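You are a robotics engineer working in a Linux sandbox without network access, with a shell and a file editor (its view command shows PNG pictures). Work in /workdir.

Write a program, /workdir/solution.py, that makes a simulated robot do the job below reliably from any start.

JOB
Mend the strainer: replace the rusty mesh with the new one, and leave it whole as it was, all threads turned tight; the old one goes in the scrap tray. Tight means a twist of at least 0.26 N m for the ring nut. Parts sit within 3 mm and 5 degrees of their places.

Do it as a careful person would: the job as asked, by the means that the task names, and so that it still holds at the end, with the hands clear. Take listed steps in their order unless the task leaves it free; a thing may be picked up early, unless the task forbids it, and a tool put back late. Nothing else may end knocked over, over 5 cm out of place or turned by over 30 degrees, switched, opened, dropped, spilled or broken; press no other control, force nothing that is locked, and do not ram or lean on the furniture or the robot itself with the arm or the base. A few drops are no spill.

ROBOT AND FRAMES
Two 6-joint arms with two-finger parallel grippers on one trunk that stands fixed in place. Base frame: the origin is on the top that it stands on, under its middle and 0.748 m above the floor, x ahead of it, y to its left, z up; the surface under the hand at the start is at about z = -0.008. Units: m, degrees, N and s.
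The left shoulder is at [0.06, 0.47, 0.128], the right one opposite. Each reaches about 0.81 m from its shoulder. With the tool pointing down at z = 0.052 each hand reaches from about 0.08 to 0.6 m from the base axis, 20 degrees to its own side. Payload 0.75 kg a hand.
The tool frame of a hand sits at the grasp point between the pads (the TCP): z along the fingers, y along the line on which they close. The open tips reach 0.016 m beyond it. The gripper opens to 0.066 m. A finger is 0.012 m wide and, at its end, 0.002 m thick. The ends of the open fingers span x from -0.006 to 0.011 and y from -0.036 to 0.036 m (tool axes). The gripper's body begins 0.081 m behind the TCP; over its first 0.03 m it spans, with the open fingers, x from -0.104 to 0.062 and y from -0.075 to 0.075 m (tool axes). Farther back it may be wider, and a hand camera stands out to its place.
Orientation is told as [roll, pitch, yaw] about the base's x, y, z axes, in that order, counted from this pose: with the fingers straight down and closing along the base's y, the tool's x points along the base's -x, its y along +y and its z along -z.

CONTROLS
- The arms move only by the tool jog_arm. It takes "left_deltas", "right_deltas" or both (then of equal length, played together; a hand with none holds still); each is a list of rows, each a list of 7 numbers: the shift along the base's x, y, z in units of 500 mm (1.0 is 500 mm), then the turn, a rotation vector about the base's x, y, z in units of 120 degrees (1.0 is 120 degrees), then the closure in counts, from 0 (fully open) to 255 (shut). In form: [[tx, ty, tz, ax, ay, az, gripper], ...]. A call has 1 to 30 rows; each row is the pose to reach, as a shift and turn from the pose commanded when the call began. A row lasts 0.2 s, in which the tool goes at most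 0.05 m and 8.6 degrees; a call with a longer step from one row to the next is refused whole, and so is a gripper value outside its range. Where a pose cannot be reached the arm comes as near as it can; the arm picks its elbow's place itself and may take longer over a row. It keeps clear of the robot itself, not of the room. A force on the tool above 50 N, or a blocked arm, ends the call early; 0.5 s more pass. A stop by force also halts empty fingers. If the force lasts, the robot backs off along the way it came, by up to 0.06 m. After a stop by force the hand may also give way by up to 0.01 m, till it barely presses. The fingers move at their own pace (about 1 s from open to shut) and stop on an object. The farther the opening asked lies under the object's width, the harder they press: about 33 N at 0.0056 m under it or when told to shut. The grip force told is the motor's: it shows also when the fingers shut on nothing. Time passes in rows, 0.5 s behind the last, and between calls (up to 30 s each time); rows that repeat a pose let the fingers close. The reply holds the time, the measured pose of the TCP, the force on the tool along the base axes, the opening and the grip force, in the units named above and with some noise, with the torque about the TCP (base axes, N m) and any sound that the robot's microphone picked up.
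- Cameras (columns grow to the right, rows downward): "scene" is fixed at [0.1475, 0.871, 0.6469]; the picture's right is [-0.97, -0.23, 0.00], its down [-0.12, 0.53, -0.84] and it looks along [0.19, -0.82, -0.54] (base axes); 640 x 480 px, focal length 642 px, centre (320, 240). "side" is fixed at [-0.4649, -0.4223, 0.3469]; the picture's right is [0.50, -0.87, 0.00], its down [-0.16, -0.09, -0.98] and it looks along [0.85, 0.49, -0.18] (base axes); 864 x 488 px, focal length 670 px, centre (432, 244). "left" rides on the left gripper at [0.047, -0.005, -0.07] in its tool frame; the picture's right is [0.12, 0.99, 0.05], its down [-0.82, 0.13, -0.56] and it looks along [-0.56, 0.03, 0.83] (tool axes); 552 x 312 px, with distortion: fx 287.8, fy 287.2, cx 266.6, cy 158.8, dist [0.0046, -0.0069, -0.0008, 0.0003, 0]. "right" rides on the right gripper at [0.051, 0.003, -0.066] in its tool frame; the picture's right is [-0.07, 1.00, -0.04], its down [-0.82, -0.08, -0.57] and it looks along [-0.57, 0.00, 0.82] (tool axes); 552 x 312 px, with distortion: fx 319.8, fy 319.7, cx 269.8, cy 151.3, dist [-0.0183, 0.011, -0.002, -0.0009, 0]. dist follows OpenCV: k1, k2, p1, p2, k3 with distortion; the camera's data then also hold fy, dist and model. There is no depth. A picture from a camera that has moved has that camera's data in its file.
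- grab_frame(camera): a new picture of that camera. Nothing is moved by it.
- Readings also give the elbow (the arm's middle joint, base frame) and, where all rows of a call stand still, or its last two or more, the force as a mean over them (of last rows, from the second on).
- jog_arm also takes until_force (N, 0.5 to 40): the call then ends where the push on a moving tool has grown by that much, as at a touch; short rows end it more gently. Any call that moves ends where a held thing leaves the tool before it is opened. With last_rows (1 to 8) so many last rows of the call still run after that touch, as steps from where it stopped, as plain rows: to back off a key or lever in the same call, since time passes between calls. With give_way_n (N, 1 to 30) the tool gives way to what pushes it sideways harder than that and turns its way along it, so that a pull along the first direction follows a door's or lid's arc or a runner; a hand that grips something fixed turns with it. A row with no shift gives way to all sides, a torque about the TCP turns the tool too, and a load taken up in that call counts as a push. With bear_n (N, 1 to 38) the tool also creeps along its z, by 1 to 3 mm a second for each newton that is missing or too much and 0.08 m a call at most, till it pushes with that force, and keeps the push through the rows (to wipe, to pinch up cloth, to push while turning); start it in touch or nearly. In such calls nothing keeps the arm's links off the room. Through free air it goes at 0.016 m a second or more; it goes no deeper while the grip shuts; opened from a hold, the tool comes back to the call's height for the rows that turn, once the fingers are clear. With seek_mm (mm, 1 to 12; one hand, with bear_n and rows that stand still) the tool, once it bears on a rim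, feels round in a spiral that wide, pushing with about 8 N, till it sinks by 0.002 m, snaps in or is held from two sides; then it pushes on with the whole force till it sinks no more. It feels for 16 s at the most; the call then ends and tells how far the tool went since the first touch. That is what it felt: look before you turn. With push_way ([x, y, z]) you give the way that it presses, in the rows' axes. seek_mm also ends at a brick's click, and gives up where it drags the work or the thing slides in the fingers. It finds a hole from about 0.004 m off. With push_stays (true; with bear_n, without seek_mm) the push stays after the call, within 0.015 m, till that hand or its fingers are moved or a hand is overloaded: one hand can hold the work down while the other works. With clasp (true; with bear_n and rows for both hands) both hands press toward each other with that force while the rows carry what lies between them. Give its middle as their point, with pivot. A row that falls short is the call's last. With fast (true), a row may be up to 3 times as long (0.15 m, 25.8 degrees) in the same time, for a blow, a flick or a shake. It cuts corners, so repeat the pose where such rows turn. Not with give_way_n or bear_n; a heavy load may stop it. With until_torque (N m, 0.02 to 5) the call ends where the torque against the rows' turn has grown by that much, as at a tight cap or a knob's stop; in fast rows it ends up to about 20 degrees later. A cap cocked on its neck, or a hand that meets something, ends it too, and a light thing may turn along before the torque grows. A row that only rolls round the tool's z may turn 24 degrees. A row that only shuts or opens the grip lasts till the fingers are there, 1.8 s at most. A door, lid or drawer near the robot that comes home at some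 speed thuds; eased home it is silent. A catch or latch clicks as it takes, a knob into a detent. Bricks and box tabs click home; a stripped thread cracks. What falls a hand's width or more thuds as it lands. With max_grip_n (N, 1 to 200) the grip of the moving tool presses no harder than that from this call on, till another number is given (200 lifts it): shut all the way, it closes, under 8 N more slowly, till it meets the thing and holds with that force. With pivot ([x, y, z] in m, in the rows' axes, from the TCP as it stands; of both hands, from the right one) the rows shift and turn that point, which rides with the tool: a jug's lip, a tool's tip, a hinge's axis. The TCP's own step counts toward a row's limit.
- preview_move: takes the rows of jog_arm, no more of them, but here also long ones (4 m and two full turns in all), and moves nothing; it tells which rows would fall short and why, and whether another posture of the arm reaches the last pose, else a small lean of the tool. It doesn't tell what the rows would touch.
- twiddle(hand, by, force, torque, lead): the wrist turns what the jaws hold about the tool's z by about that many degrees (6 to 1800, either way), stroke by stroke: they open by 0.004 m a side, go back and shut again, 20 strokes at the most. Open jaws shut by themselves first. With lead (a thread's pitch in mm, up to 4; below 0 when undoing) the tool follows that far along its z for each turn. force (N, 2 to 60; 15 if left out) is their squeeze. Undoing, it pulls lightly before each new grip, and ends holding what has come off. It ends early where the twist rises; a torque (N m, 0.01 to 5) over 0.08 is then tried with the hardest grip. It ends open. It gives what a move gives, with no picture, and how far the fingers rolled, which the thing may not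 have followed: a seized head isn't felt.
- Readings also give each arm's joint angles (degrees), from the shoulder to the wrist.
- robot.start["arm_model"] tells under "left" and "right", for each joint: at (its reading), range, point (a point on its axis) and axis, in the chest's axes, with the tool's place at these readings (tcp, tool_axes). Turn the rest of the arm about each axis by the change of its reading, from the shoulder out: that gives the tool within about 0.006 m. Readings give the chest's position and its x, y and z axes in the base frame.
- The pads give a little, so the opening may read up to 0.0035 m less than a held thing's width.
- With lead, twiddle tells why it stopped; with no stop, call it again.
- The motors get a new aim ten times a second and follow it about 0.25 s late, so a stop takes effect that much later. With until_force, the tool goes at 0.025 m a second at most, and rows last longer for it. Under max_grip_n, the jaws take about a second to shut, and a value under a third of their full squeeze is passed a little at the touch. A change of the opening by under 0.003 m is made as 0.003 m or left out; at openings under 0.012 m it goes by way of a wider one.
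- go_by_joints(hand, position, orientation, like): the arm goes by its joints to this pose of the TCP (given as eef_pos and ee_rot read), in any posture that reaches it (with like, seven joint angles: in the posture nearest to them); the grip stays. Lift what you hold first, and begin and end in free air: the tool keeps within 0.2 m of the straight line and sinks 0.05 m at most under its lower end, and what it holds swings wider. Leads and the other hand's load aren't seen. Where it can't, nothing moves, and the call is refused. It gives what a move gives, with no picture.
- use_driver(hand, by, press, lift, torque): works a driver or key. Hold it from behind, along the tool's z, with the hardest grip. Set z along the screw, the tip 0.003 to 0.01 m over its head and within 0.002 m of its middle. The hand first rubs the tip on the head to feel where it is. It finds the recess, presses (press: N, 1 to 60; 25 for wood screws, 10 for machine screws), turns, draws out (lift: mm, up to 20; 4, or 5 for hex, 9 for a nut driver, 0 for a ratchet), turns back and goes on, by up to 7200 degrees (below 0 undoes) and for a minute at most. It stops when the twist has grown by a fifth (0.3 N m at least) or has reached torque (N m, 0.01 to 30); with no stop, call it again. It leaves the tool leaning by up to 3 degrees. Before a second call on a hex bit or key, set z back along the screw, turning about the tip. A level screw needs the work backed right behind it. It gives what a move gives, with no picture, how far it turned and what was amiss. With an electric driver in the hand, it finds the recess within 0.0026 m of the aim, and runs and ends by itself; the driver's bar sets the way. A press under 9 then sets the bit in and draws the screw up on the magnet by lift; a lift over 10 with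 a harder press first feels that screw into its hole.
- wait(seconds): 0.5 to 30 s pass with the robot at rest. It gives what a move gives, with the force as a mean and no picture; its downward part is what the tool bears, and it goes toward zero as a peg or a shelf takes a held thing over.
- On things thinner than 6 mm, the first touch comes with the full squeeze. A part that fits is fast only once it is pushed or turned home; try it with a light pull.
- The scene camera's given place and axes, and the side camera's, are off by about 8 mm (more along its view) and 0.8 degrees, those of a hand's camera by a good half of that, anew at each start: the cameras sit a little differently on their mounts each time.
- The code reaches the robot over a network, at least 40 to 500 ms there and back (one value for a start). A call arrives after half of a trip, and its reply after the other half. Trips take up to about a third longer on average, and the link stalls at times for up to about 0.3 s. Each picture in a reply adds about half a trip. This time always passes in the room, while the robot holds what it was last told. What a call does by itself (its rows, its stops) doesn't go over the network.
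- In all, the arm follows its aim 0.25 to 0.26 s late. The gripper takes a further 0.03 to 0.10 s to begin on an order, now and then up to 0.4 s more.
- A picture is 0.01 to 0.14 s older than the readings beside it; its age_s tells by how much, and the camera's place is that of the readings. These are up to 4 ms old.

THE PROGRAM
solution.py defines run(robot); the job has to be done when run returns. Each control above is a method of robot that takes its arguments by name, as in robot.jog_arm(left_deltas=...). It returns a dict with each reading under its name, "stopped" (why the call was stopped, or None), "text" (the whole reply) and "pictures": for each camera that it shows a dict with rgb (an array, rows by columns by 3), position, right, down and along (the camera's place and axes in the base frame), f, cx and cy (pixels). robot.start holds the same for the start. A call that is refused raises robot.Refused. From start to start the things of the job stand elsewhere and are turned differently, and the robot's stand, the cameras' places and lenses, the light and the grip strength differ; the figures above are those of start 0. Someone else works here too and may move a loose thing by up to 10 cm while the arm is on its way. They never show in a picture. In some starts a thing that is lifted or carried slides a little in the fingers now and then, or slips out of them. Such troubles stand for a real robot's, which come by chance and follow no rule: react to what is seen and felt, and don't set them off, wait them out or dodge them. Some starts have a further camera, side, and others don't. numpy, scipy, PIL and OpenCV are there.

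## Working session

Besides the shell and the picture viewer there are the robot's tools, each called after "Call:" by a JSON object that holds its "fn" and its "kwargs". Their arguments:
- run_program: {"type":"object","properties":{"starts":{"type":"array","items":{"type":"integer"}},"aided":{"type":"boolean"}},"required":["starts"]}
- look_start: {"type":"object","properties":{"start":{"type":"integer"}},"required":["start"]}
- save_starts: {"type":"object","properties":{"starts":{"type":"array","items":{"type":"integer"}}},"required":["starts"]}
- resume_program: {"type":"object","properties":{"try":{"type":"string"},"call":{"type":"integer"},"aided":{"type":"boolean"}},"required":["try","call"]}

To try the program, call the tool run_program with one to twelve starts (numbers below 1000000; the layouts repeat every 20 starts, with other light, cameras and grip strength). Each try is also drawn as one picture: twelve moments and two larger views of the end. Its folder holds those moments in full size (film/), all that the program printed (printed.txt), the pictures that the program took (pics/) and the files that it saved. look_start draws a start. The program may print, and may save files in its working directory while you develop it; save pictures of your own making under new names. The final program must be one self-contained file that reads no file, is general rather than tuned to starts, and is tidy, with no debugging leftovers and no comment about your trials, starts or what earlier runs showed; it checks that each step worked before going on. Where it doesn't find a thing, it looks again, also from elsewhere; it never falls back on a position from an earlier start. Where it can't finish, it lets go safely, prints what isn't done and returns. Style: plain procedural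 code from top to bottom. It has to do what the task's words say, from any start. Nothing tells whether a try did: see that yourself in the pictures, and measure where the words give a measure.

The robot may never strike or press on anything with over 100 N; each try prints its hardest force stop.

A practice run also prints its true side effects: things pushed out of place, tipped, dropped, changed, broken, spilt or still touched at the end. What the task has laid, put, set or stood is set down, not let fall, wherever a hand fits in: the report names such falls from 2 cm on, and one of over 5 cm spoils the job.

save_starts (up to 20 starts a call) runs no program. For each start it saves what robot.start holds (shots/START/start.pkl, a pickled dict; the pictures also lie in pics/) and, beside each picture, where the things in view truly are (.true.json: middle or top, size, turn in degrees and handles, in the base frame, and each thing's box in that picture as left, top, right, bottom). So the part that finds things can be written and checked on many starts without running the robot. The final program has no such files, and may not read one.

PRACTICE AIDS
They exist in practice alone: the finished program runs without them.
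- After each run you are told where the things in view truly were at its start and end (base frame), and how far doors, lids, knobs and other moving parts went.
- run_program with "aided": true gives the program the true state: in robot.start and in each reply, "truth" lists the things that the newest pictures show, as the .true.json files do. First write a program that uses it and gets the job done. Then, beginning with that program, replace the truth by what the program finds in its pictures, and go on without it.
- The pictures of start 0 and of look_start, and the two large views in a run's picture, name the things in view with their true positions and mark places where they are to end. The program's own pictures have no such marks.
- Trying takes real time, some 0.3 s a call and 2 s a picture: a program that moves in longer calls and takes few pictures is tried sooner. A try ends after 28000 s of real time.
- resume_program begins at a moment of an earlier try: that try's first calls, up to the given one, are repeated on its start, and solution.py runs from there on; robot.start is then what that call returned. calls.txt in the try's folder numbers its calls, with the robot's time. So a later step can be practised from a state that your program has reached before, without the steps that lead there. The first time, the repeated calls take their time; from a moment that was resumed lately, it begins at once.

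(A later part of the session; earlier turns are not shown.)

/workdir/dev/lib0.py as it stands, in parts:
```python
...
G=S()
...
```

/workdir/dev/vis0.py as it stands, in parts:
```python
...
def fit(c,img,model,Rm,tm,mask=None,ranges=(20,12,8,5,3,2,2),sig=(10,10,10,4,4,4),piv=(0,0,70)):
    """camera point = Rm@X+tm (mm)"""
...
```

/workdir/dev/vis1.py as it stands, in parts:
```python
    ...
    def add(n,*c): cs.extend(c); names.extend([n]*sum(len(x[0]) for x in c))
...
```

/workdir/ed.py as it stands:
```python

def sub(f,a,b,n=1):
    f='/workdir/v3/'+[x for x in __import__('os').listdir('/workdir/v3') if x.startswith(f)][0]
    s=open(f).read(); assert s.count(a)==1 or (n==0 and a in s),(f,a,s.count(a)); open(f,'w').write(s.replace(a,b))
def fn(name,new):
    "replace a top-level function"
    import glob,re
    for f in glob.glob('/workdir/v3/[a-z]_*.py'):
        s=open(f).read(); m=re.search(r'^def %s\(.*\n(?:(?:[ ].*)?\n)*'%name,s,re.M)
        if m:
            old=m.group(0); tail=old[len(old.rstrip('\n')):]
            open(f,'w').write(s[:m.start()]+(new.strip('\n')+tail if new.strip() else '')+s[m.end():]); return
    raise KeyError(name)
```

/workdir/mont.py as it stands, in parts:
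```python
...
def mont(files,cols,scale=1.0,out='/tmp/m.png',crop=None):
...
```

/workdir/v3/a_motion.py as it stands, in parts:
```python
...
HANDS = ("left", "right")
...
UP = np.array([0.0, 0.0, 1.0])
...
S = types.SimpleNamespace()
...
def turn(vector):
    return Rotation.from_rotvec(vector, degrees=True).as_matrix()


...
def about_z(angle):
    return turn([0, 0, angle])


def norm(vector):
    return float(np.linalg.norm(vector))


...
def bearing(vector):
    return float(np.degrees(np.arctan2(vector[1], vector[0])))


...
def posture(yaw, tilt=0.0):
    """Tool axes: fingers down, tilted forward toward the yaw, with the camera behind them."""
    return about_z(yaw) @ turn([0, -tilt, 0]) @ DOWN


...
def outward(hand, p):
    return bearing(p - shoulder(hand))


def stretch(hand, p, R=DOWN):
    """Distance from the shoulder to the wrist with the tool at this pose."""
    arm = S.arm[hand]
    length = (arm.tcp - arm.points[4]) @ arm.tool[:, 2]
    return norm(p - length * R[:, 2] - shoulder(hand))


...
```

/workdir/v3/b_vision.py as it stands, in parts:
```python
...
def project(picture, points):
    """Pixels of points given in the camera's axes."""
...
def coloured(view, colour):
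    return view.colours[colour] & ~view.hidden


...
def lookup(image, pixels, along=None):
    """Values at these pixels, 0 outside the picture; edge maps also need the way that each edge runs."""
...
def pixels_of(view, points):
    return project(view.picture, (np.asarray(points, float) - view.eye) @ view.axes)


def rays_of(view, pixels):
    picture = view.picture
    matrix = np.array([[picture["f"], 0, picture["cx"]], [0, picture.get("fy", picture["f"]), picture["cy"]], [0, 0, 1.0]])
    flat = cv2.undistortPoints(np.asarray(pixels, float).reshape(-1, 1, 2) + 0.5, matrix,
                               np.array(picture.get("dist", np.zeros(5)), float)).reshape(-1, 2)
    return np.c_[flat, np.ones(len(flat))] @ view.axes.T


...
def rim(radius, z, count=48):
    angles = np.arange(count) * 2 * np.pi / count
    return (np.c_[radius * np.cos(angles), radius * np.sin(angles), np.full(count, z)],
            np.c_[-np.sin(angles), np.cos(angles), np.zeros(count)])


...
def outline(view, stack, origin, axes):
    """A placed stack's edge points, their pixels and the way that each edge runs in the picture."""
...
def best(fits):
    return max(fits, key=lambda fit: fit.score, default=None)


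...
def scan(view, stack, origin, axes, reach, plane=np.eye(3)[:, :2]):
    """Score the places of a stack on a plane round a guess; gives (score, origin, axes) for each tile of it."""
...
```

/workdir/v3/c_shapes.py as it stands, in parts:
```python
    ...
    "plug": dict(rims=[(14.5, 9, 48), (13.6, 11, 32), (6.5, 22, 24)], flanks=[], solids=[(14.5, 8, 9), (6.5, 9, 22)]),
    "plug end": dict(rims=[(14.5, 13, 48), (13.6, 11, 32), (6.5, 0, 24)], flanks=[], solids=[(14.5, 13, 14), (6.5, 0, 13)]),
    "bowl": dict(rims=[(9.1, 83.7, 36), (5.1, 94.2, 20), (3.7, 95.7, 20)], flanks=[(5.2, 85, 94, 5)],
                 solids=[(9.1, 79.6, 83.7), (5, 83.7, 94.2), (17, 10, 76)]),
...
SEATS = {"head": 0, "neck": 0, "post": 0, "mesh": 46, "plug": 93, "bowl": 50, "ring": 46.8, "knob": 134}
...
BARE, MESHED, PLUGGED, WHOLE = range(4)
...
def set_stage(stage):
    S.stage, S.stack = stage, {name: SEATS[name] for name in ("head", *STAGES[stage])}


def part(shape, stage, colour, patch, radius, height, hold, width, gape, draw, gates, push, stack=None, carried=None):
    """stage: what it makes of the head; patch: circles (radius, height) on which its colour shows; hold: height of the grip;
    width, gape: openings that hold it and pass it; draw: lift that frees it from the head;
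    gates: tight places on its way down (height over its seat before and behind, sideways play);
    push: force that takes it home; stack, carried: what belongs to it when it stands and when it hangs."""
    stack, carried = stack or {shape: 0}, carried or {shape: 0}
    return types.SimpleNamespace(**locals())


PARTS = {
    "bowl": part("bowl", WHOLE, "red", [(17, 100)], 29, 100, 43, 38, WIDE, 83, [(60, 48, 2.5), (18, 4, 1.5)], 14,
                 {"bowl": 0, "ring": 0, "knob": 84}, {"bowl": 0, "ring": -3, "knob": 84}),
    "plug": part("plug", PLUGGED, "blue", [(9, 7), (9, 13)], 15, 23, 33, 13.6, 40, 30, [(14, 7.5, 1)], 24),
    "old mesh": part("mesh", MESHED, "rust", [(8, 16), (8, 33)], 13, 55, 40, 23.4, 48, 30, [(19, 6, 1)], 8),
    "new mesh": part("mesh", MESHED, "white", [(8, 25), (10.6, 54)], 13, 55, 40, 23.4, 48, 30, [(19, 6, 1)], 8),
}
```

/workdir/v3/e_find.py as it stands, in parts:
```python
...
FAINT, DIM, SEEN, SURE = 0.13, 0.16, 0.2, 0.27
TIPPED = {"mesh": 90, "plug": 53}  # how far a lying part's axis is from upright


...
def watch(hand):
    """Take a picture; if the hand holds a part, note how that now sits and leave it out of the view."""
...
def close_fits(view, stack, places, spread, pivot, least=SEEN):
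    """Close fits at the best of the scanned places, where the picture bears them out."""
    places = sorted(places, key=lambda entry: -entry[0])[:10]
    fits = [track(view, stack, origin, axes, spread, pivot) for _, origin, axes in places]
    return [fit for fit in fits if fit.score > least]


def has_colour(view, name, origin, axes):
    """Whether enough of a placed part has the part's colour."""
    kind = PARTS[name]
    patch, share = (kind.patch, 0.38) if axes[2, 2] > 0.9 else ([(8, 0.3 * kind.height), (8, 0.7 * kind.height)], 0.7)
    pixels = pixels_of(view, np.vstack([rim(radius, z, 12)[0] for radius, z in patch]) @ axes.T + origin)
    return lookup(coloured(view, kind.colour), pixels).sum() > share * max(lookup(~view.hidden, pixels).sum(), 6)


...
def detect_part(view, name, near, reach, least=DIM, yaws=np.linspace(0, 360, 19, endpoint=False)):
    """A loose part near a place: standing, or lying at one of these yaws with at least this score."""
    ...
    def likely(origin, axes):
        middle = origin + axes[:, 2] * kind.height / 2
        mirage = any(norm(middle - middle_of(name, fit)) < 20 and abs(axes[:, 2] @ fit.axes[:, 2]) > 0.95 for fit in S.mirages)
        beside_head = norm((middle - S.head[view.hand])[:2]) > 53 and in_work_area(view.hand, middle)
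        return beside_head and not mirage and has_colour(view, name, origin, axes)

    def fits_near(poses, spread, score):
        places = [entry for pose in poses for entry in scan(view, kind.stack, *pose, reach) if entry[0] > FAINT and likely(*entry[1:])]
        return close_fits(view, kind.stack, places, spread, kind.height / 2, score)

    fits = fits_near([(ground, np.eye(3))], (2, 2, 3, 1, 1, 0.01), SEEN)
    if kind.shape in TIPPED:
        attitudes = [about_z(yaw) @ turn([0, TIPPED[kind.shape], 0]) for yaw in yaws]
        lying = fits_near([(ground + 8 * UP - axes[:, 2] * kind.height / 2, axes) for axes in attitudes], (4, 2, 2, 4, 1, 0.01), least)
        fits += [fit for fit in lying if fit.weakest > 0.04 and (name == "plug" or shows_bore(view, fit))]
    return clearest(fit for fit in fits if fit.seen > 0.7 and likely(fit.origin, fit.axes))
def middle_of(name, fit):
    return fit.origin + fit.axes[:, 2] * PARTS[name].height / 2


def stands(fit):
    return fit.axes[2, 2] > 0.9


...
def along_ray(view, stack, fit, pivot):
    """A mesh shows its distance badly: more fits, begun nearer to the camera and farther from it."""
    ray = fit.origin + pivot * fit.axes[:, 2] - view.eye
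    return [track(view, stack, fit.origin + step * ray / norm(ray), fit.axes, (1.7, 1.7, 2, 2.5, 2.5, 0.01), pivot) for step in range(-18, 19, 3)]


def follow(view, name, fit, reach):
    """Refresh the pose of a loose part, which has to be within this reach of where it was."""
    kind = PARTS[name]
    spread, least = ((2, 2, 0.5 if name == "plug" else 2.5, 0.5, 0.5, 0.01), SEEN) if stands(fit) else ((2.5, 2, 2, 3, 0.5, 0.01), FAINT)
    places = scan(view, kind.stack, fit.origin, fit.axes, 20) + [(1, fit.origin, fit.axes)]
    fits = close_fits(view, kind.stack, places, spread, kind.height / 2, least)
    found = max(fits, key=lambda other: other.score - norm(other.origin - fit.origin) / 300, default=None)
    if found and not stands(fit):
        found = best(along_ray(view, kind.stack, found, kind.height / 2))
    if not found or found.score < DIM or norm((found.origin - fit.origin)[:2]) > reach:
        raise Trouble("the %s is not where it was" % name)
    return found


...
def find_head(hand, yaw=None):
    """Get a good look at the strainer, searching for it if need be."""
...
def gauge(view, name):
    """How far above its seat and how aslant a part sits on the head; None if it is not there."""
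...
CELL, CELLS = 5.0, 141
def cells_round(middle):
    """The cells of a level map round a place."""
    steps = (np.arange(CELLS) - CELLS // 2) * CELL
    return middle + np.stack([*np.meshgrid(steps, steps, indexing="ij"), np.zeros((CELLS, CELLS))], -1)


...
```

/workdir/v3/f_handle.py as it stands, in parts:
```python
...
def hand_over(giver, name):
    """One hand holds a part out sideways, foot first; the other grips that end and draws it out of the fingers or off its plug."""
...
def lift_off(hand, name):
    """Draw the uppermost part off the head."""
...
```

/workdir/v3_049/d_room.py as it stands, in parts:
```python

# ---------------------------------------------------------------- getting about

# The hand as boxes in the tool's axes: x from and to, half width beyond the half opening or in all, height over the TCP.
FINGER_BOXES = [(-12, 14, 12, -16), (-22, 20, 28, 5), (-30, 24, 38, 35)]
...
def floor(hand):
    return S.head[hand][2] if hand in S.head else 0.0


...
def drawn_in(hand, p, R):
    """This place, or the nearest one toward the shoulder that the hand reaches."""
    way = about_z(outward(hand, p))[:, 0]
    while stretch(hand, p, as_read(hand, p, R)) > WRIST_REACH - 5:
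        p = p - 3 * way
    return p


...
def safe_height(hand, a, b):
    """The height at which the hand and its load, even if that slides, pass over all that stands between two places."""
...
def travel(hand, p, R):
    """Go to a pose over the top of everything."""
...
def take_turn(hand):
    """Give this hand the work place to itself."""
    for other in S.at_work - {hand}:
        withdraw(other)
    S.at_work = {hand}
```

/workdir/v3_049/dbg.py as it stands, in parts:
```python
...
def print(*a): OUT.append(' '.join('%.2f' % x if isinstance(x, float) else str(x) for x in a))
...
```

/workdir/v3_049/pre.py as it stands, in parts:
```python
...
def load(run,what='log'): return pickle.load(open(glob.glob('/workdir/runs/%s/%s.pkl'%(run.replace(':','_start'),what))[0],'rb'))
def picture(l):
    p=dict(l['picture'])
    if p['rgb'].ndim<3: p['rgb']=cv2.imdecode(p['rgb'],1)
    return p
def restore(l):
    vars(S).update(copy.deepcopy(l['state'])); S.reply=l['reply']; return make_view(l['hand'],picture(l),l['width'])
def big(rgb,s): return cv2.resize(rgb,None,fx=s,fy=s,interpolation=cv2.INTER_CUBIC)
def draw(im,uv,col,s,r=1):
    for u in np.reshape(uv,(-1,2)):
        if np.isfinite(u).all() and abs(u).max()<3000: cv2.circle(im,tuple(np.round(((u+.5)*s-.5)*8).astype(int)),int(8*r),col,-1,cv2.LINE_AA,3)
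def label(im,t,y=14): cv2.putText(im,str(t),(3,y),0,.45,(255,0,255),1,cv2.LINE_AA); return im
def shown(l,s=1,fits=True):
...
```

View /tmp/m.png

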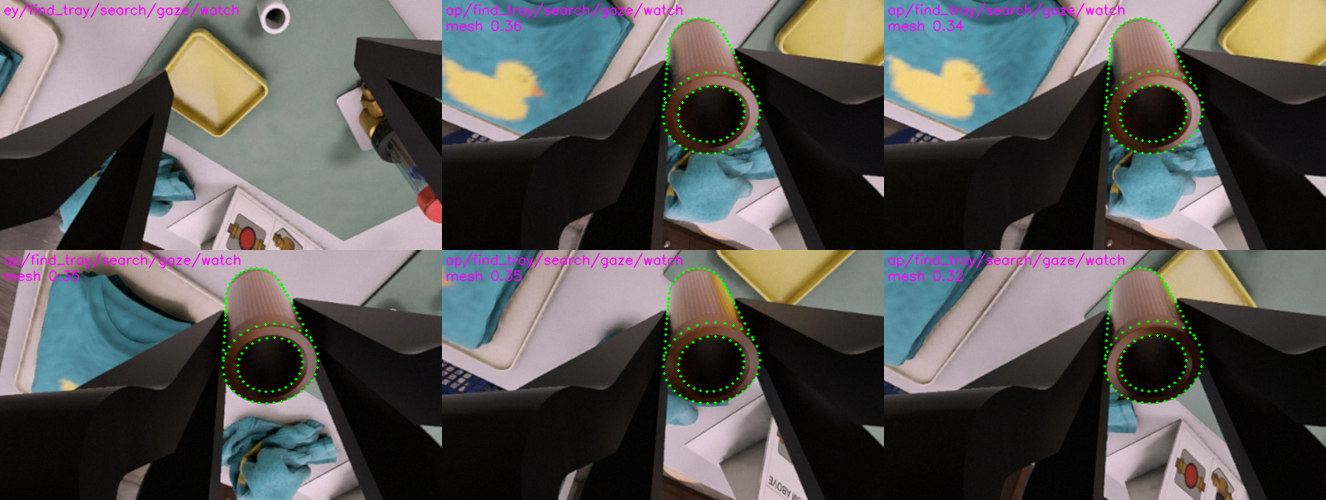

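```bash
cd /workdir && grep -h "^hangs" runs/04[4-9]*/out.txt runs/05*/out.txt | awk '{printf "%.2f/%s ",$2,$3}'; echo; python3 - <<'E'
exec(open('/workdir/v3/pre.py').read())
done=set(); T=[]; G=[]
for f in sorted(glob.glob('runs/0[45]*/log.pkl'))[::-1]:
    n=int(f.split('start')[1].split('/')[0].split('_')[0])
    if n in done: continue
    L=pickle.load(open(f,'rb'))
    if not L or not L[0]['tag'].startswith('survey'): continue
    done.add(n)
    for h in HANDS:
        l=[l for l in L if l['hand']==h]
        if l:
            l=l[0]; spot,axes=l['state']['mount'][h]; T.append((project(l['picture'],(np.array([0,0,16.])-spot)@axes)[1],n,h=='left',l['picture']['f']))
    if f>'runs/046':
        for l in L:
            if l['tag'].endswith('seat/find_head/gaze/watch'):
                fs=[x for x in l['fits'] if 'head' in x['stack']]
                if fs: G.append((fs[0]['seen'],max(x['score'] for x in fs),n,l['state']['stage']))
T=np.array(sorted(T)); print(T[:8],np.percentile(T[:,0],[10,50,90]),T[:,0].std(),T[-2:]); np.set_printoptions(precision=2); G=np.array(sorted(G)); print(G[:8],np.median(G,0))
E
```

```text
0.42/0.27 0.33/0.25 0.45/0.29 0.43/0.27 0.42/0.29 0.48/0.29 0.48/0.30 0.41/0.30 0.36/0.29 0.45/0.31 0.40/0.27 0.39/0.29 0.38/0.28 0.42/0.28 0.37/0.30 0.41/0.30 0.36/0.28 0.39/0.29 0.48/0.30 0.37/0.30 0.53/0.31 0.25/0.21 0.48/0.29 0.47/0.28 0.41/0.29 0.52/0.30 0.42/0.32 0.29/0.23 0.48/0.29 0.44/0.30 0.33/0.27 0.43/0.30 0.49/0.29 0.38/0.29 0.41/0.26 0.39/0.30 0.40/0.32 0.39/0.21 0.38/0.30 0.45/0.31 0.45/0.27 0.38/0.29 0.43/0.29 0.45/0.32 0.43/0.30 0.44/0.30 0.47/0.28 0.19/0.14 0.29/0.19 0.50/0.30 0.44/0.28 0.39/0.28 
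[[ 81.7 325.    1.  293.3]
 [ 83.3   2.    0.  309.9]
 [ 89.7 324.    1.  334.4]
 [ 93.2 320.    1.  311.2]
 [ 94.  321.    0.  321.1]
 [ 96.3 252.    0.  316.3]
 [101.1 209.    1.  318.8]
 [101.5 213.    1.  298.9]] [105.4 131.5 157.8] 20.309268690873925 [[173.3 330.    1.  320.9]
 [174.4   3.    1.  300.9]]
[[  0.21   0.03 230.     0.  ]
 [  0.3    0.03 307.     0.  ]
 [  0.35   0.32 214.     2.  ]
 [  0.44   0.02 236.     0.  ]
 [  0.45   0.28 201.     0.  ]
 [  0.46   0.3  301.     0.  ]
 [  0.49   0.3  301.     0.  ]
 [  0.5    0.05 301.     0.  ]] [  0.88   0.32 289.     1.  ]
```

```bash
cd /workdir && cat > ty.py <<'E'
exec(open('/workdir/v3/pre.py').read())
def parts(view):
    cells = cells_round(np.r_[view.tcp[:2], floor(view.hand) + 12]); pixels = pixels_of(view, cells)
    yellow, board, seen = [lookup(mask, pixels).astype(np.float32) for mask in (coloured(view, "yellow"), coloured(view, "board"), ~view.hidden)]
    radius = np.hypot(*np.mgrid[-19:20, -19:20]) * CELL
    disc, border = radius < 58, (radius > 76) & (radius < 95)
    s=cv2.filter2D(2 * yellow - seen, -1, disc / disc.sum()); i=np.unravel_index(s.argmax(), s.shape)
    return cells[i][:2], s[i], [cv2.filter2D(x,-1,border/border.sum())[i] for x in (board,seen,yellow)]
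if __name__=='__main__':
    np.set_printoptions(precision=2)
    L=load('052:321'); ims=[]
    for j in [8]+list(range(59,69)):
        v=restore(L[j]); c,s,b=parts(v); print(j,v.tcp.round(),c.round(),'%.2f'%s,np.array(b))
        im=v.picture['rgb'].copy(); im[coloured(v,'yellow')]=(255,255,0); im[coloured(v,'board')]=(0,200,0); ims.append(big(im,.5))
    mont(ims,4)
E
python3 ty.py
```

```text
8 [ 257. -125.  229.] [357. -60.] 0.93 [0.72 0.83 0.  ]
59 [ 447. -209.  229.] [377. -59.] 0.51 [0.03 0.09 0.  ]
60 [ 449. -211.  233.] [379. -56.] 0.52 [0.05 0.09 0.  ]
61 [ 391. -293.  237.] [ 491. -423.] 0.07 [0.   0.36 0.04]
62 [ 432. -130.  233.] [352. -55.] 0.39 [0.15 0.24 0.08]
63 [ 381. -160.  233.] [331. -90.] 0.26 [0.1  0.36 0.03]
64 [ 337. -365.  240.] [ 517. -340.] 0.07 [0.01 0.41 0.04]
65 [ 421. -422.  234.] [ 701. -292.] 0.26 [0.05 0.61 0.01]
66 [384. -80. 231.] [349. -60.] 0.26 [0.2  0.35 0.02]
67 [345. -59. 231.] [355. -54.] 0.28 [0.24 0.37 0.02]
68 [ 308. -203.  239.] [ 468. -323.] 0.00 [-0.    0.25  0.05]
```

View /tmp/m.png

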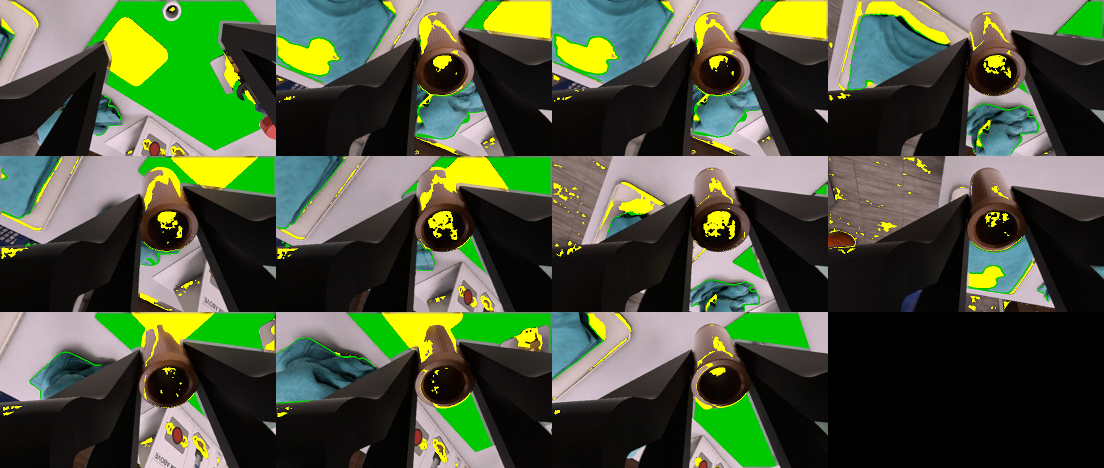

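```bash
cd /workdir && python3 - <<'E'
from ed import *
fn('gaze','''
def windows(hand):
    """Where the camera best sees past the fingers and their load: so many open pixels round a ray in the tool's axes."""
    if not S.held[hand]:
        return [(0, np.array([-0.4, 0, 1]))]
    view, found = watch(hand), []
    room = cv2.distanceTransform(np.uint8(~view.hidden), cv2.DIST_L2, 5)
    for columns in (range(90, 270, 5), range(275, 455, 5)):
        column, row = max(itertools.product(columns, range(30, 100, 5)), key=lambda pixel: room[pixel[::-1]])
        found.append((room[row, column], rays_of(view, [column, row])[0] @ view.tool))
    return found


def gaze(hand, spot, height, yaw=None):
    """Look at a spot from at least this far above it."""
    R, eye, options = posture(outward(hand, spot) if yaw is None else yaw), S.mount[hand][0], []
    for room, ray in windows(hand):
        p = spot + height * UP
        for _ in range(3):
            wanted = spot - R @ (eye + ray * (p[2] - spot[2] - eye[2]) / ray[2])
            p = drawn_in(hand, np.r_[wanted[:2] * max(1, 155 / norm(wanted[:2])), wanted[2]], R)
            p[2] = max(p[2], safe_height(hand, p, p))
        options.append((3 * min(room, 60) - 2 * norm(p - wanted) + min(norm(p[:2]), 200) - stretch(hand, p) / 4, *p))
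    travel(hand, drawn_in(hand, np.array(max(options)[1:]), R), R)
    return watch(hand)
''')
fn('draw_plug','''
def draw_plug():
    take_turn("left")
    if S.stage == PLUGGED:
        lift_off("left", "plug")
''')
fn('free_old_mesh','''
def free_old_mesh():
    """Take the old mesh off the head or, where it has come along with the plug, off that."""
    if S.held["right"] or "old mesh" in S.last_seen:
        return
    hanging = S.held["left"].stack if S.held["left"] else {}
    hanging["mesh"] = SEATS["mesh"] - SEATS["plug"]
    take_turn("right")
    set_stage(BARE)
    if gauge(find_head("right"), "old mesh"):
        del hanging["mesh"]
        set_stage(MESHED)
        lift_off("right", "old mesh")
    elif S.held["left"]:
        hand_over("left", "old mesh")
''')
E
for n in 325 327 349 331; do sed -n '/DROP/,$p' runs/052_start$n/out.txt | grep -v "^#\|^apart\|^confirm" | uniq | cut -c1-120 | awk '!(/^Trouble/&&s[$0]++>1)' | head -24; echo; done
```

```text
DROP plug [133.8 139.7 130.6]
   !! 392.50 left cycles/drop/grip/nudge None thud
lying plug [-34.7 119.9   8.1] -165.89 35 15 0
Trouble: the fingers missed the plug.
lying plug [-35.4 119.7   8.3] -162.98 35 0 0.52
Trouble: the fingers missed the plug.
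lying plug [-35.6 119.7   8.6] -163.27 35 0 0.96
lying plug [-36.4 112.2   8.5] -156.80 35 0 0
lying plug [-36.1 112.3   8.4] -159.87 35 15 0
lying plug [-36.1 110.6   7.4] -153.02 35 0 0
Not done plug (array([-29., 117.,   4.]), 122, None)
GOT new mesh (array([ 122., -182.,   60.]), 1, None) 23.20 654.20
DROP new mesh [ 139.5 -113.9  108.1]
Trouble: the new mesh is not where it was.
lying new mesh [158.  -45.3  12.3] 73.70 35 0 0
GOT new mesh (array([289., -14.,  53.]), 0, None) 23.70 826.50
DROP new mesh [ 140.9 -143.2  108. ]
GOT new mesh (array([ 139., -132.,   59.]), 0, None) 23.20 857.30
DROP new mesh [ 135.3 -152.4  104.8]
Trouble: the new mesh is not where it was.
lying new mesh [143.8 -83.2  11. ] 81.90 35 0 0
GOT new mesh (array([288., -13.,  52.]), 0, None) 23.50 1024.60

DROP plug [142.9 301.6 135.8]
   !! 394.60 left cycles/drop/grip/nudge None thud
GOT plug (array([136., 303.,  48.]), 1, None) 13.50 433.60
DROP plug [135.8 294.5 135.1]
   !! 442.90 left cycles/drop/grip/nudge None thud
lying plug [ 66.1 277.4  13. ] -159.10 25 0 14.82
Trouble: the fingers missed the plug.
lying plug [ 65.  264.9  11.3] -139.01 25 0 7.95
Trouble: the fingers missed the plug.
lying plug [ 64.9 264.1  10.8] -139.26 25 0 7.19
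lying plug [ 64.7 264.   10.8] -139.57 25 0 6.63
Trouble: the plug is not where it was.
lying plug [ 65.  264.3  10.4] -139.42 25 0 7.18
lying plug [ 64.7 264.2  10.7] -138.55 25 0 8.45
Not done plug (array([ 60., 269.,  10.]), 122, None)
GOT new mesh (array([131., -65.,  62.]), 0, None) 23.90 701.70
DROP new mesh [128.8 -98.6 115.5]
GOT new mesh (array([ 150., -107.,   64.]), 0, None) 23.80 741.20
DROP new mesh [ 135.  -119.   116.3]
lying new mesh [136.9 -55.9  20.4] 86.99 35 0 0
GOT new mesh (array([182., -44.,  61.]), 0, None) 23.20 915.90
DROP new mesh [140.5 -14.6 118. ]
lying new mesh [71.6  0.6 10.1] 167.38 35 0 0
Trouble: the new mesh is not where it was.

DROP plug [140.  242.  135.3]
   !! 565.00 left cycles/drop/grip/nudge None thud
Trouble: the plug is not where it was.
lying plug [200.1 230.4  15.6] 177.01 35 0 39.46
Trouble: the hand does not get at the lying plug.
lying plug [199.8 230.7  16.1] 177.26 35 0 39.65
Trouble: the hand does not get at the lying plug.
lying plug [199.6 230.7  16.5] 177.70 35 0 39.48
lying plug [200.  230.3  15.8] 177.01 35 0 39.55
lying plug [200.1 230.4  15.8] 177.48 35 0 39.11
Not done plug (array([201., 236.,  19.]), 51, None)
GOT new mesh (array([325.,   2.,  55.]), 0, None) 23.20 665.20
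DROP new mesh [131.1 -42.1 114.2]
lying new mesh [74.4 36.8  8.2] 143.98 35 0 16.24
Trouble: the new mesh is not where it was.
Trouble: the new mesh is nowhere to be seen.
Not done new mesh (array([ 80., 102.,  10.]), 90, None)

DROP plug [194.2 129.9 117.1]
   !! 391.00 left cycles/drop/grip/nudge None thud
GOT plug (array([280., 147.,  43.]), 0, None) 13.60 430.90
DROP plug [132.7  54.9  85.9]
lying plug [38.8 77.9  5.8] 25.98 25 -15 52.63
Trouble: the hand does not get at the lying plug.
lying plug [38.8 77.9  6.2] 27.03 25 -15 52.98
Trouble: the hand does not get at the lying plug.
lying plug [38.7 77.7  5.8] 25.42 25 -15 52.66
lying plug [37.7 74.3  1.1] 19.82 35 -15 55.67
lying plug [38.3 77.6  5.4] 27.94 25 -15 53.65
lying plug [38.6 77.6  5.6] 27.38 25 -15 53.38
Not done plug (array([36., 78.,  7.]), 51, None)
GOT new mesh (array([ 110., -169.,   62.]), 1, None) 23.70 522.90
DROP new mesh [ 137.5 -237.2  114.7]
lying new mesh [ 106.1 -279.9   12.2] 94.27 5 0 0
GOT new mesh (array([319.,   2.,  54.]), 178, None) 23.20 718.90
DROP new mesh [ 154.5 -222.1  118.2]
GOT new mesh (array([ 157., -224.,   61.]), 179, None) 23.20 750.20
DROP new mesh [ 139.7 -142.8  114.3]
lying new mesh [ 120.7 -149.2   17. ] 21.94 35 0 0
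GOT new mesh (array([315.,   5.,  54.]), 1, None) 23.20 893.20
```

```bash
cd /workdir && python3 - <<'E'
exec(open('/workdir/v3/pre.py').read())
ims=[]
for r in ('052:325','052:327'):
    L=load(r); M=load(r,'moves')
    print([(m['w'],m['p'].round().tolist()) for i,m in enumerate(M) if 'take_lying/seize' in m['by'] and m['hand']=='left'][:6:2])
    js=[j for j,l in enumerate(L) if 'take_lying' in l['tag']][:4]
    for j in js:
        f=max(L[j]['fits'],key=lambda f:f['score']); print(j,f['origin']+11*f['axes'][:,2],np.degrees(np.arccos(f['axes'][2,2])).round(),round(bearing(f['axes'][:,2])),round(f['score'],2))
        im=shown(L[j],2); c=pixels_of(restore(L[j]),f['origin']+11*f['axes'][:,2])*2
        ims.append(cv2.getRectSubPix(im,(380,300),(float(c[0]),max(150.,float(c[1])))))
mont(ims,4)
E
```

```text
[(0.0, [-6.0, 136.0, 21.0]), (0.0, [-9.0, 130.0, 25.0]), (0.0, [-10.0, 130.0, 20.0])]
61 [ -8.8 132.4  11.7] 56.0 16 0.19
62 [-16.1 130.6   6.1] 58.0 15 0.17
63 [-16.9 129.8   6.2] 62.0 17 0.19
64 [-17.9 129.9   5.4] 65.0 19 0.18
[(0.0, [82.0, 286.0, 26.0]), (0.0, [80.0, 289.0, 35.0]), (0.0, [83.0, 294.0, 34.0])]
65 [ 73.7 289.8  11.5] 52.0 16 0.18
66 [ 66.9 286.4   5.8] 55.0 10 0.2
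67 [ 74.1 285.4  11. ] 57.0 10 0.18
68 [ 65.  284.4   6.5] 58.0 11 0.17
```

View /tmp/m.png

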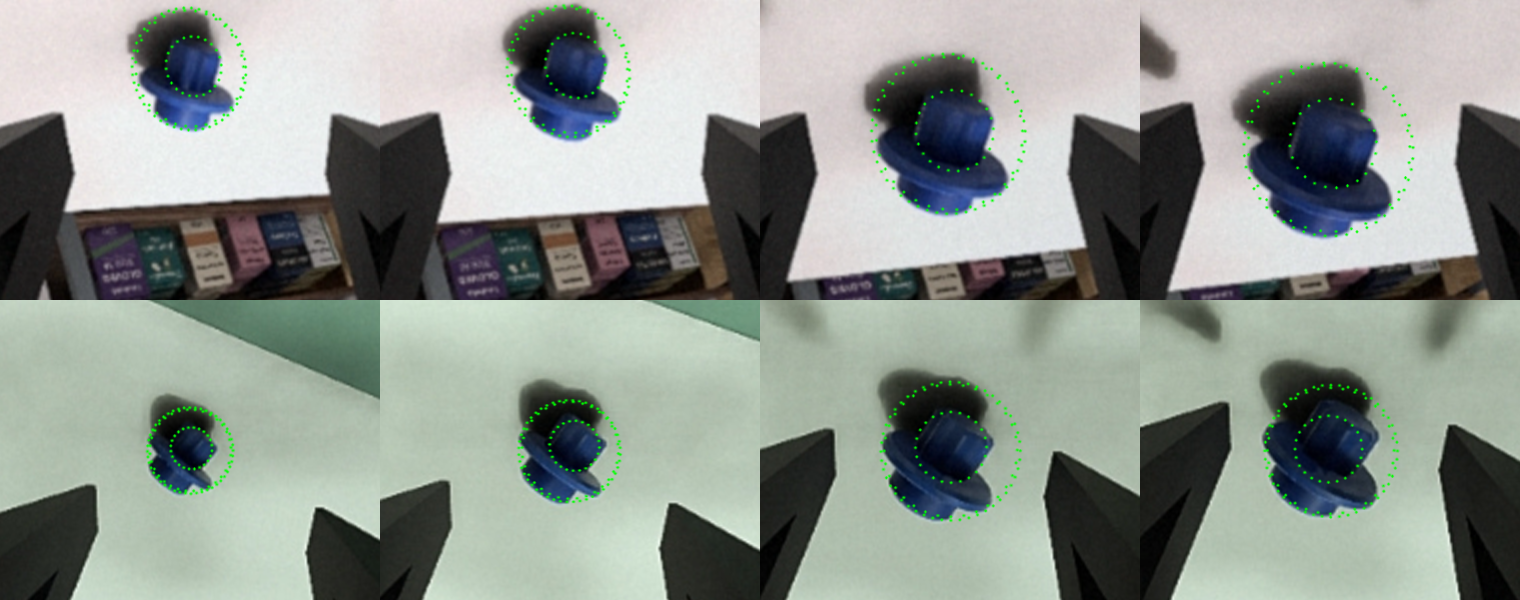

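```bash
cd /workdir && python3 - <<'E'
from ed import *
sub('c_','''    "plug end": dict(rims=[(14.5, 13, 48), (13.6, 11, 32), (6.5, 0, 24)], flanks=[], solids=[(14.5, 13, 14), (6.5, 0, 13)]),
''','''    "bare plug": dict(rims=[(14.4, 10.2, 36), (14.4, 11.8, 36), (6.8, 0.2, 20), (6.8, 21.8, 20)], flanks=[(7.4, 0, 9, 4), (7.4, 13, 22, 4)],
                      solids=[(14.4, 10.2, 11.8), (6.8, 0.2, 21.8)]),
''')
sub('c_','''

# ---------------------------------------------------------------- getting about''' if 0 else '''"new mesh": part("mesh", MESHED, "white", [(8, 25), (10.6, 54)], 13, 55, 40, 23.4, 48, 30, [(19, 6, 1)], 8),
}
''','''"new mesh": part("mesh", MESHED, "white", [(8, 25), (10.6, 54)], 13, 55, 40, 23.4, 48, 30, [(19, 6, 1)], 8),
}

# Parts that have fallen over: how far their axis is from upright, and their stack and patch then.
LYING = {
    "mesh": types.SimpleNamespace(slant=90, stack={"mesh": 0}, patch=[(8, 16), (8, 39)], share=0.7),
    "plug": types.SimpleNamespace(slant=54, stack={"bare plug": 0}, patch=[(5, 2), (12.5, 11), (12, 11), (5, 20)], share=0.9),
}
''')
sub('e_','''TIPPED = {"mesh": 90, "plug": 53}  # how far a lying part's axis is from upright
''','')
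sub('e_','''    patch, share = (kind.patch, 0.38) if axes[2, 2] > 0.9 else ([(8, 0.3 * kind.height), (8, 0.7 * kind.height)], 0.7)
    pixels = pixels_of(view, np.vstack([rim(radius, z, 12)[0] for radius, z in patch]) @ axes.T + origin)
    return lookup(coloured(view, kind.colour), pixels).sum() > share * max''','''    looks = kind if axes[2, 2] > 0.9 else LYING[kind.shape]
    pixels = pixels_of(view, np.vstack([rim(radius, z, 12)[0] for radius, z in looks.patch]) @ axes.T + origin)
    return lookup(coloured(view, kind.colour), pixels).sum() > looks.share * max''')
sub('c_','stack=None, carried=None):','stack=None, carried=None, share=0.38):')
sub('c_','on which its colour shows; hold','on a share of which its colour shows; hold')
sub('e_','''    def fits_near(poses, spread, score):
        places = [entry for pose in poses for entry in scan(view, kind.stack, *pose, reach) if entry[0] > FAINT and likely(*entry[1:])]
        return close_fits(view, kind.stack, places, spread, kind.height / 2, score)

    fits = fits_near([(ground, np.eye(3))], (2, 2, 3, 1, 1, 0.01), SEEN)
    if kind.shape in TIPPED:
        attitudes = [about_z(yaw) @ turn([0, TIPPED[kind.shape], 0]) for yaw in yaws]
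        lying = fits_near([(ground + 8 * UP - axes[:, 2] * kind.height / 2, axes) for axes in attitudes], (4, 2, 2, 4, 1, 0.01), least)
''','''    def fits_near(stack, poses, spread, score):
        places = [entry for pose in poses for entry in scan(view, stack, *pose, reach) if entry[0] > FAINT and likely(*entry[1:])]
        return close_fits(view, stack, places, spread, kind.height / 2, score)

    fits = fits_near(kind.stack, [(ground, np.eye(3))], (2, 2, 3, 1, 1, 0.01), SEEN)
    if kind.shape in LYING:
        attitudes = [about_z(yaw) @ turn([0, LYING[kind.shape].slant, 0]) for yaw in yaws]
        poses = [(ground + 8 * UP - axes[:, 2] * kind.height / 2, axes) for axes in attitudes]
        lying = fits_near(LYING[kind.shape].stack, poses, (4, 2, 2, 4, 1, 0.01), least)
''')
sub('e_','''    places = scan(view, kind.stack, fit.origin, fit.axes, 20) + [(1, fit.origin, fit.axes)]
    fits = close_fits(view, kind.stack, places, spread, kind.height / 2, least)''','''    stack = kind.stack if stands(fit) else LYING[kind.shape].stack
    places = scan(view, stack, fit.origin, fit.axes, 20) + [(1, fit.origin, fit.axes)]
    fits = close_fits(view, stack, places, spread, kind.height / 2, least)''')
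sub('e_','best(along_ray(view, kind.stack, found','best(along_ray(view, stack, found')
E
cat > lp.py <<'E'
exec(open('/workdir/v3/pre.py').read())
import time
ims=[]
for r in sys.argv[1:]:
    L=load(r); n=0
    for j,l in enumerate(L):
        t=[t for t in l['truth'] or [] if 'plug' in t['name']]
        if l['hand']!='left' or not l['tag'].startswith('fetch') or not t or l['state']['held']['left'] or not 10<t[0]['tilt']<170: continue
        n+=1
        if n>7: break
        v=restore(l); c=np.array(t[0]['centre'])*1000; S.mirages=[]; t0=time.time()
        f=detect_part(v,'plug',c,45,FAINT)
        print(r,j,l['tag'][-22:],t[0]['tilt'],f and ((middle_of('plug',f)-c).round(),round(np.degrees(np.arccos(f.axes[2,2]))),round(bearing(f.axes[:,2])),'%.2f %.2f'%(f.score,f.weakest)))
        im=big(v.picture['rgb'],1.5); u=pixels_of(v,middle_of('plug',f) if f else c)*1.5
        if f: draw(im,outline(v,PARTS['plug'].stack if stands(f) else LYING['plug'].stack,f.origin,f.axes)[1],(0,255,0),1.5,.7)
        ims.append(label(cv2.getRectSubPix(im,(170,170),tuple(np.clip(u,85,[740,380]).tolist())),j))
mont(ims,7)
E
python3 lp.py 052:325 052:327 052:349 052:331
```

```text
052:325 58 part/search/gaze/watch 122 None
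052:325 59 part/search/gaze/watch 122 (array([ 1., -8.,  4.]), 55, 160, '0.19 0.11')
052:325 60 ect/confirm/gaze/watch 122 (array([ -8., -10.,   2.]), 55, 159, '0.24 0.17')
052:325 61 nding/take_lying/watch 122 None
052:325 62 nding/take_lying/watch 122 (array([ 2.,  0., -1.]), 54, 160, '0.13 0.07')
052:325 63 nding/take_lying/watch 122 (array([-2., -1., -0.]), 54, 163, '0.19 0.11')
052:325 64 nding/take_lying/watch 122 None
052:327 63 part/search/gaze/watch 122 (array([ 5., -1.,  1.]), 55, 154, '0.20 0.14')
052:327 64 ect/confirm/gaze/watch 122 (array([ 5., -2.,  4.]), 54, 134, '0.20 0.18')
052:327 65 nding/take_lying/watch 122 (array([ 8., 10.,  2.]), 53, 152, '0.15 0.10')
052:327 66 nding/take_lying/watch 122 None
052:327 67 nding/take_lying/watch 122 None
052:327 68 nding/take_lying/watch 122 None
052:327 69 part/search/gaze/watch 122 (array([ 4., -6.,  1.]), 55, -170, '0.19 0.12')
052:349 81 part/search/gaze/watch 51 None
052:349 82 fetch/take/watch 51 (array([-2., -5., -2.]), 53, -2, '0.18 0.15')
052:349 83 part/search/gaze/watch 51 (array([-2., -6., -3.]), 53, 2, '0.17 0.11')
052:349 84 ect/confirm/gaze/watch 51 (array([-2., -5., -1.]), 53, 1, '0.19 0.13')
052:349 85 part/search/gaze/watch 51 (array([-2., -6., -1.]), 53, 2, '0.18 0.13')
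052:349 86 ect/confirm/gaze/watch 51 (array([-2., -5., -1.]), 53, 2, '0.19 0.12')
052:349 87 part/search/gaze/watch 51 (array([-2., -5., -1.]), 53, 1, '0.18 0.12')
052:331 69 part/search/gaze/watch 51 (array([ 3.,  1., -2.]), 55, -153, '0.19 0.15')
052:331 70 ect/confirm/gaze/watch 51 (array([ 3.,  0., -0.]), 54, -152, '0.16 0.07')
052:331 71 part/search/gaze/watch 51 (array([ 3.,  1., -0.]), 55, -151, '0.16 0.07')
052:331 72 ect/confirm/gaze/watch 51 (array([3., 1., 0.]), 54, -151, '0.16 0.08')
052:331 73 part/search/gaze/watch 51 (array([ 3.,  0., -1.]), 54, -154, '0.17 0.10')
052:331 74 ect/confirm/gaze/watch 51 (array([ 3., -0., -0.]), 54, -161, '0.16 0.11')
052:331 75 part/search/gaze/watch 51 (array([ 3.,  0., -0.]), 54, -151, '0.16 0.06')
```

View /tmp/m.png

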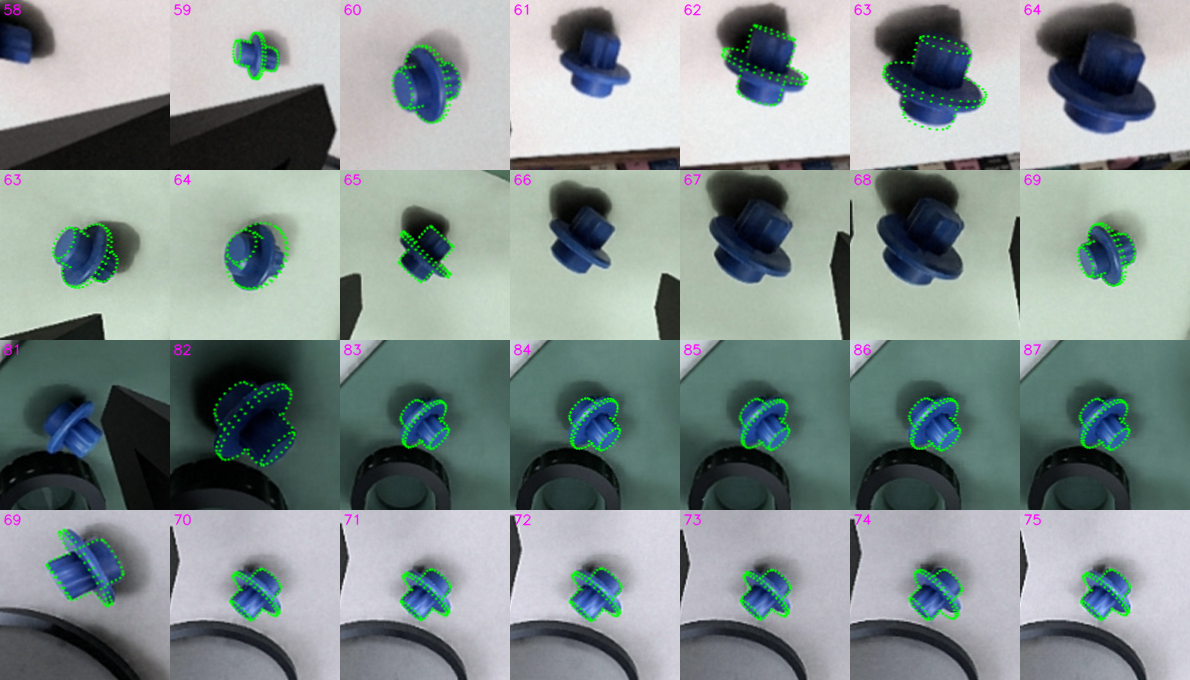

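```bash
cd /workdir; ls; wc -l v3/*.py; cat mk3.py; cat ed.py
```

```text
__pycache__
bw.py
c1.py
c10.py
c11.py
c12.py
c13.py
c14.py
c15.py
c16.py
c2.py
c3.py
c4.py
c5.py
c6.py
c7.py
c8.py
c9.py
cal.py
dev
ed.py
fg.py
fo.py
ga.py
ga2.py
ga3.py
ga4.py
ga5.py
ga6.py
ga7.py
ga8.py
ga9.py
gz.py
hd.py
js.py
kb.py
kd.py
lp.py
ly.py
ly2.py
ly3.py
ly4.py
mk.sh
mk2.sh
mk3.py
mont.py
ob.py
pics
pol.py
res.py
rg.py
rr.py
rs.py
runs
see.py
shots
sl.py
sl2.py
sl3.py
solution.py
st.py
start0
tab.py
tp.py
tr.py
tw.py
ty.py
v2
v3
v3_029
v3_033
v3_039
v3_042
v3_045
v3_048
v3_049
v3_knoboff
xp
xp_det.py
xp_det2.py
  329 v3/a_motion.py
  339 v3/b_vision.py
   50 v3/c_shapes.py
  120 v3/d_room.py
   56 v3/dbg.py
  370 v3/e_find.py
  303 v3/f_handle.py
  382 v3/g_job.py
   25 v3/pre.py
 1974 total
"""mk3.py [stop=N] [res=RUN:STEP] [final] [extra=FILE]"""
import sys,glob,pickle,base64,zlib,os,py_compile
a=dict((x.split('=')+[''])[:2] for x in sys.argv[1:])
s=''.join(open(f).read() for f in sorted(glob.glob('/workdir/v3/[a-z]_*.py')))
if 'final' in a: s=''.join(l for l in s.splitlines(True) if '# DBG' not in l)
else:
    res=None
    if 'res' in a:
        run,i=a['res'].split(':'); i=int(i); d=glob.glob('/workdir/runs/%s'%run)[0]; l=pickle.load(open(d+'/steps.pkl','rb'))[i]
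        res=(i,base64.b64encode(zlib.compress(pickle.dumps(dict(l['state'],reply=l['reply'])))).decode())
        c=[x.split() for x in open(d+'/calls.txt')]; c=min((x for x in c if x[0].isdigit()),key=lambda x:abs(float(x[1])-l['reply']['t']))
        print(os.path.basename(d),'call',c,l['name'],l['reply']['t'])
    s+='\nRESUME = %r\nSTOP = %s\n'%(res,a.get('stop',999))+open('/workdir/v3/dbg.py').read()
    if 'extra' in a: s+=open(a['extra']).read()
open('/workdir/solution.py','w').write(s); py_compile.compile('/workdir/solution.py')

def sub(f,a,b,n=1):
    f='/workdir/v3/'+[x for x in __import__('os').listdir('/workdir/v3') if x.startswith(f)][0]
    s=open(f).read(); assert s.count(a)==1 or (n==0 and a in s),(f,a,s.count(a)); open(f,'w').write(s.replace(a,b))
def fn(name,new):
    "replace a top-level function"
    import glob,re
    for f in glob.glob('/workdir/v3/[a-z]_*.py'):
        s=open(f).read(); m=re.search(r'^def %s\(.*\n(?:(?:[ ].*)?\n)*'%name,s,re.M)
        if m:
            old=m.group(0); tail=old[len(old.rstrip('\n')):]
            open(f,'w').write(s[:m.start()]+(new.strip('\n')+tail if new.strip() else '')+s[m.end():]); return
    raise KeyError(name)
```

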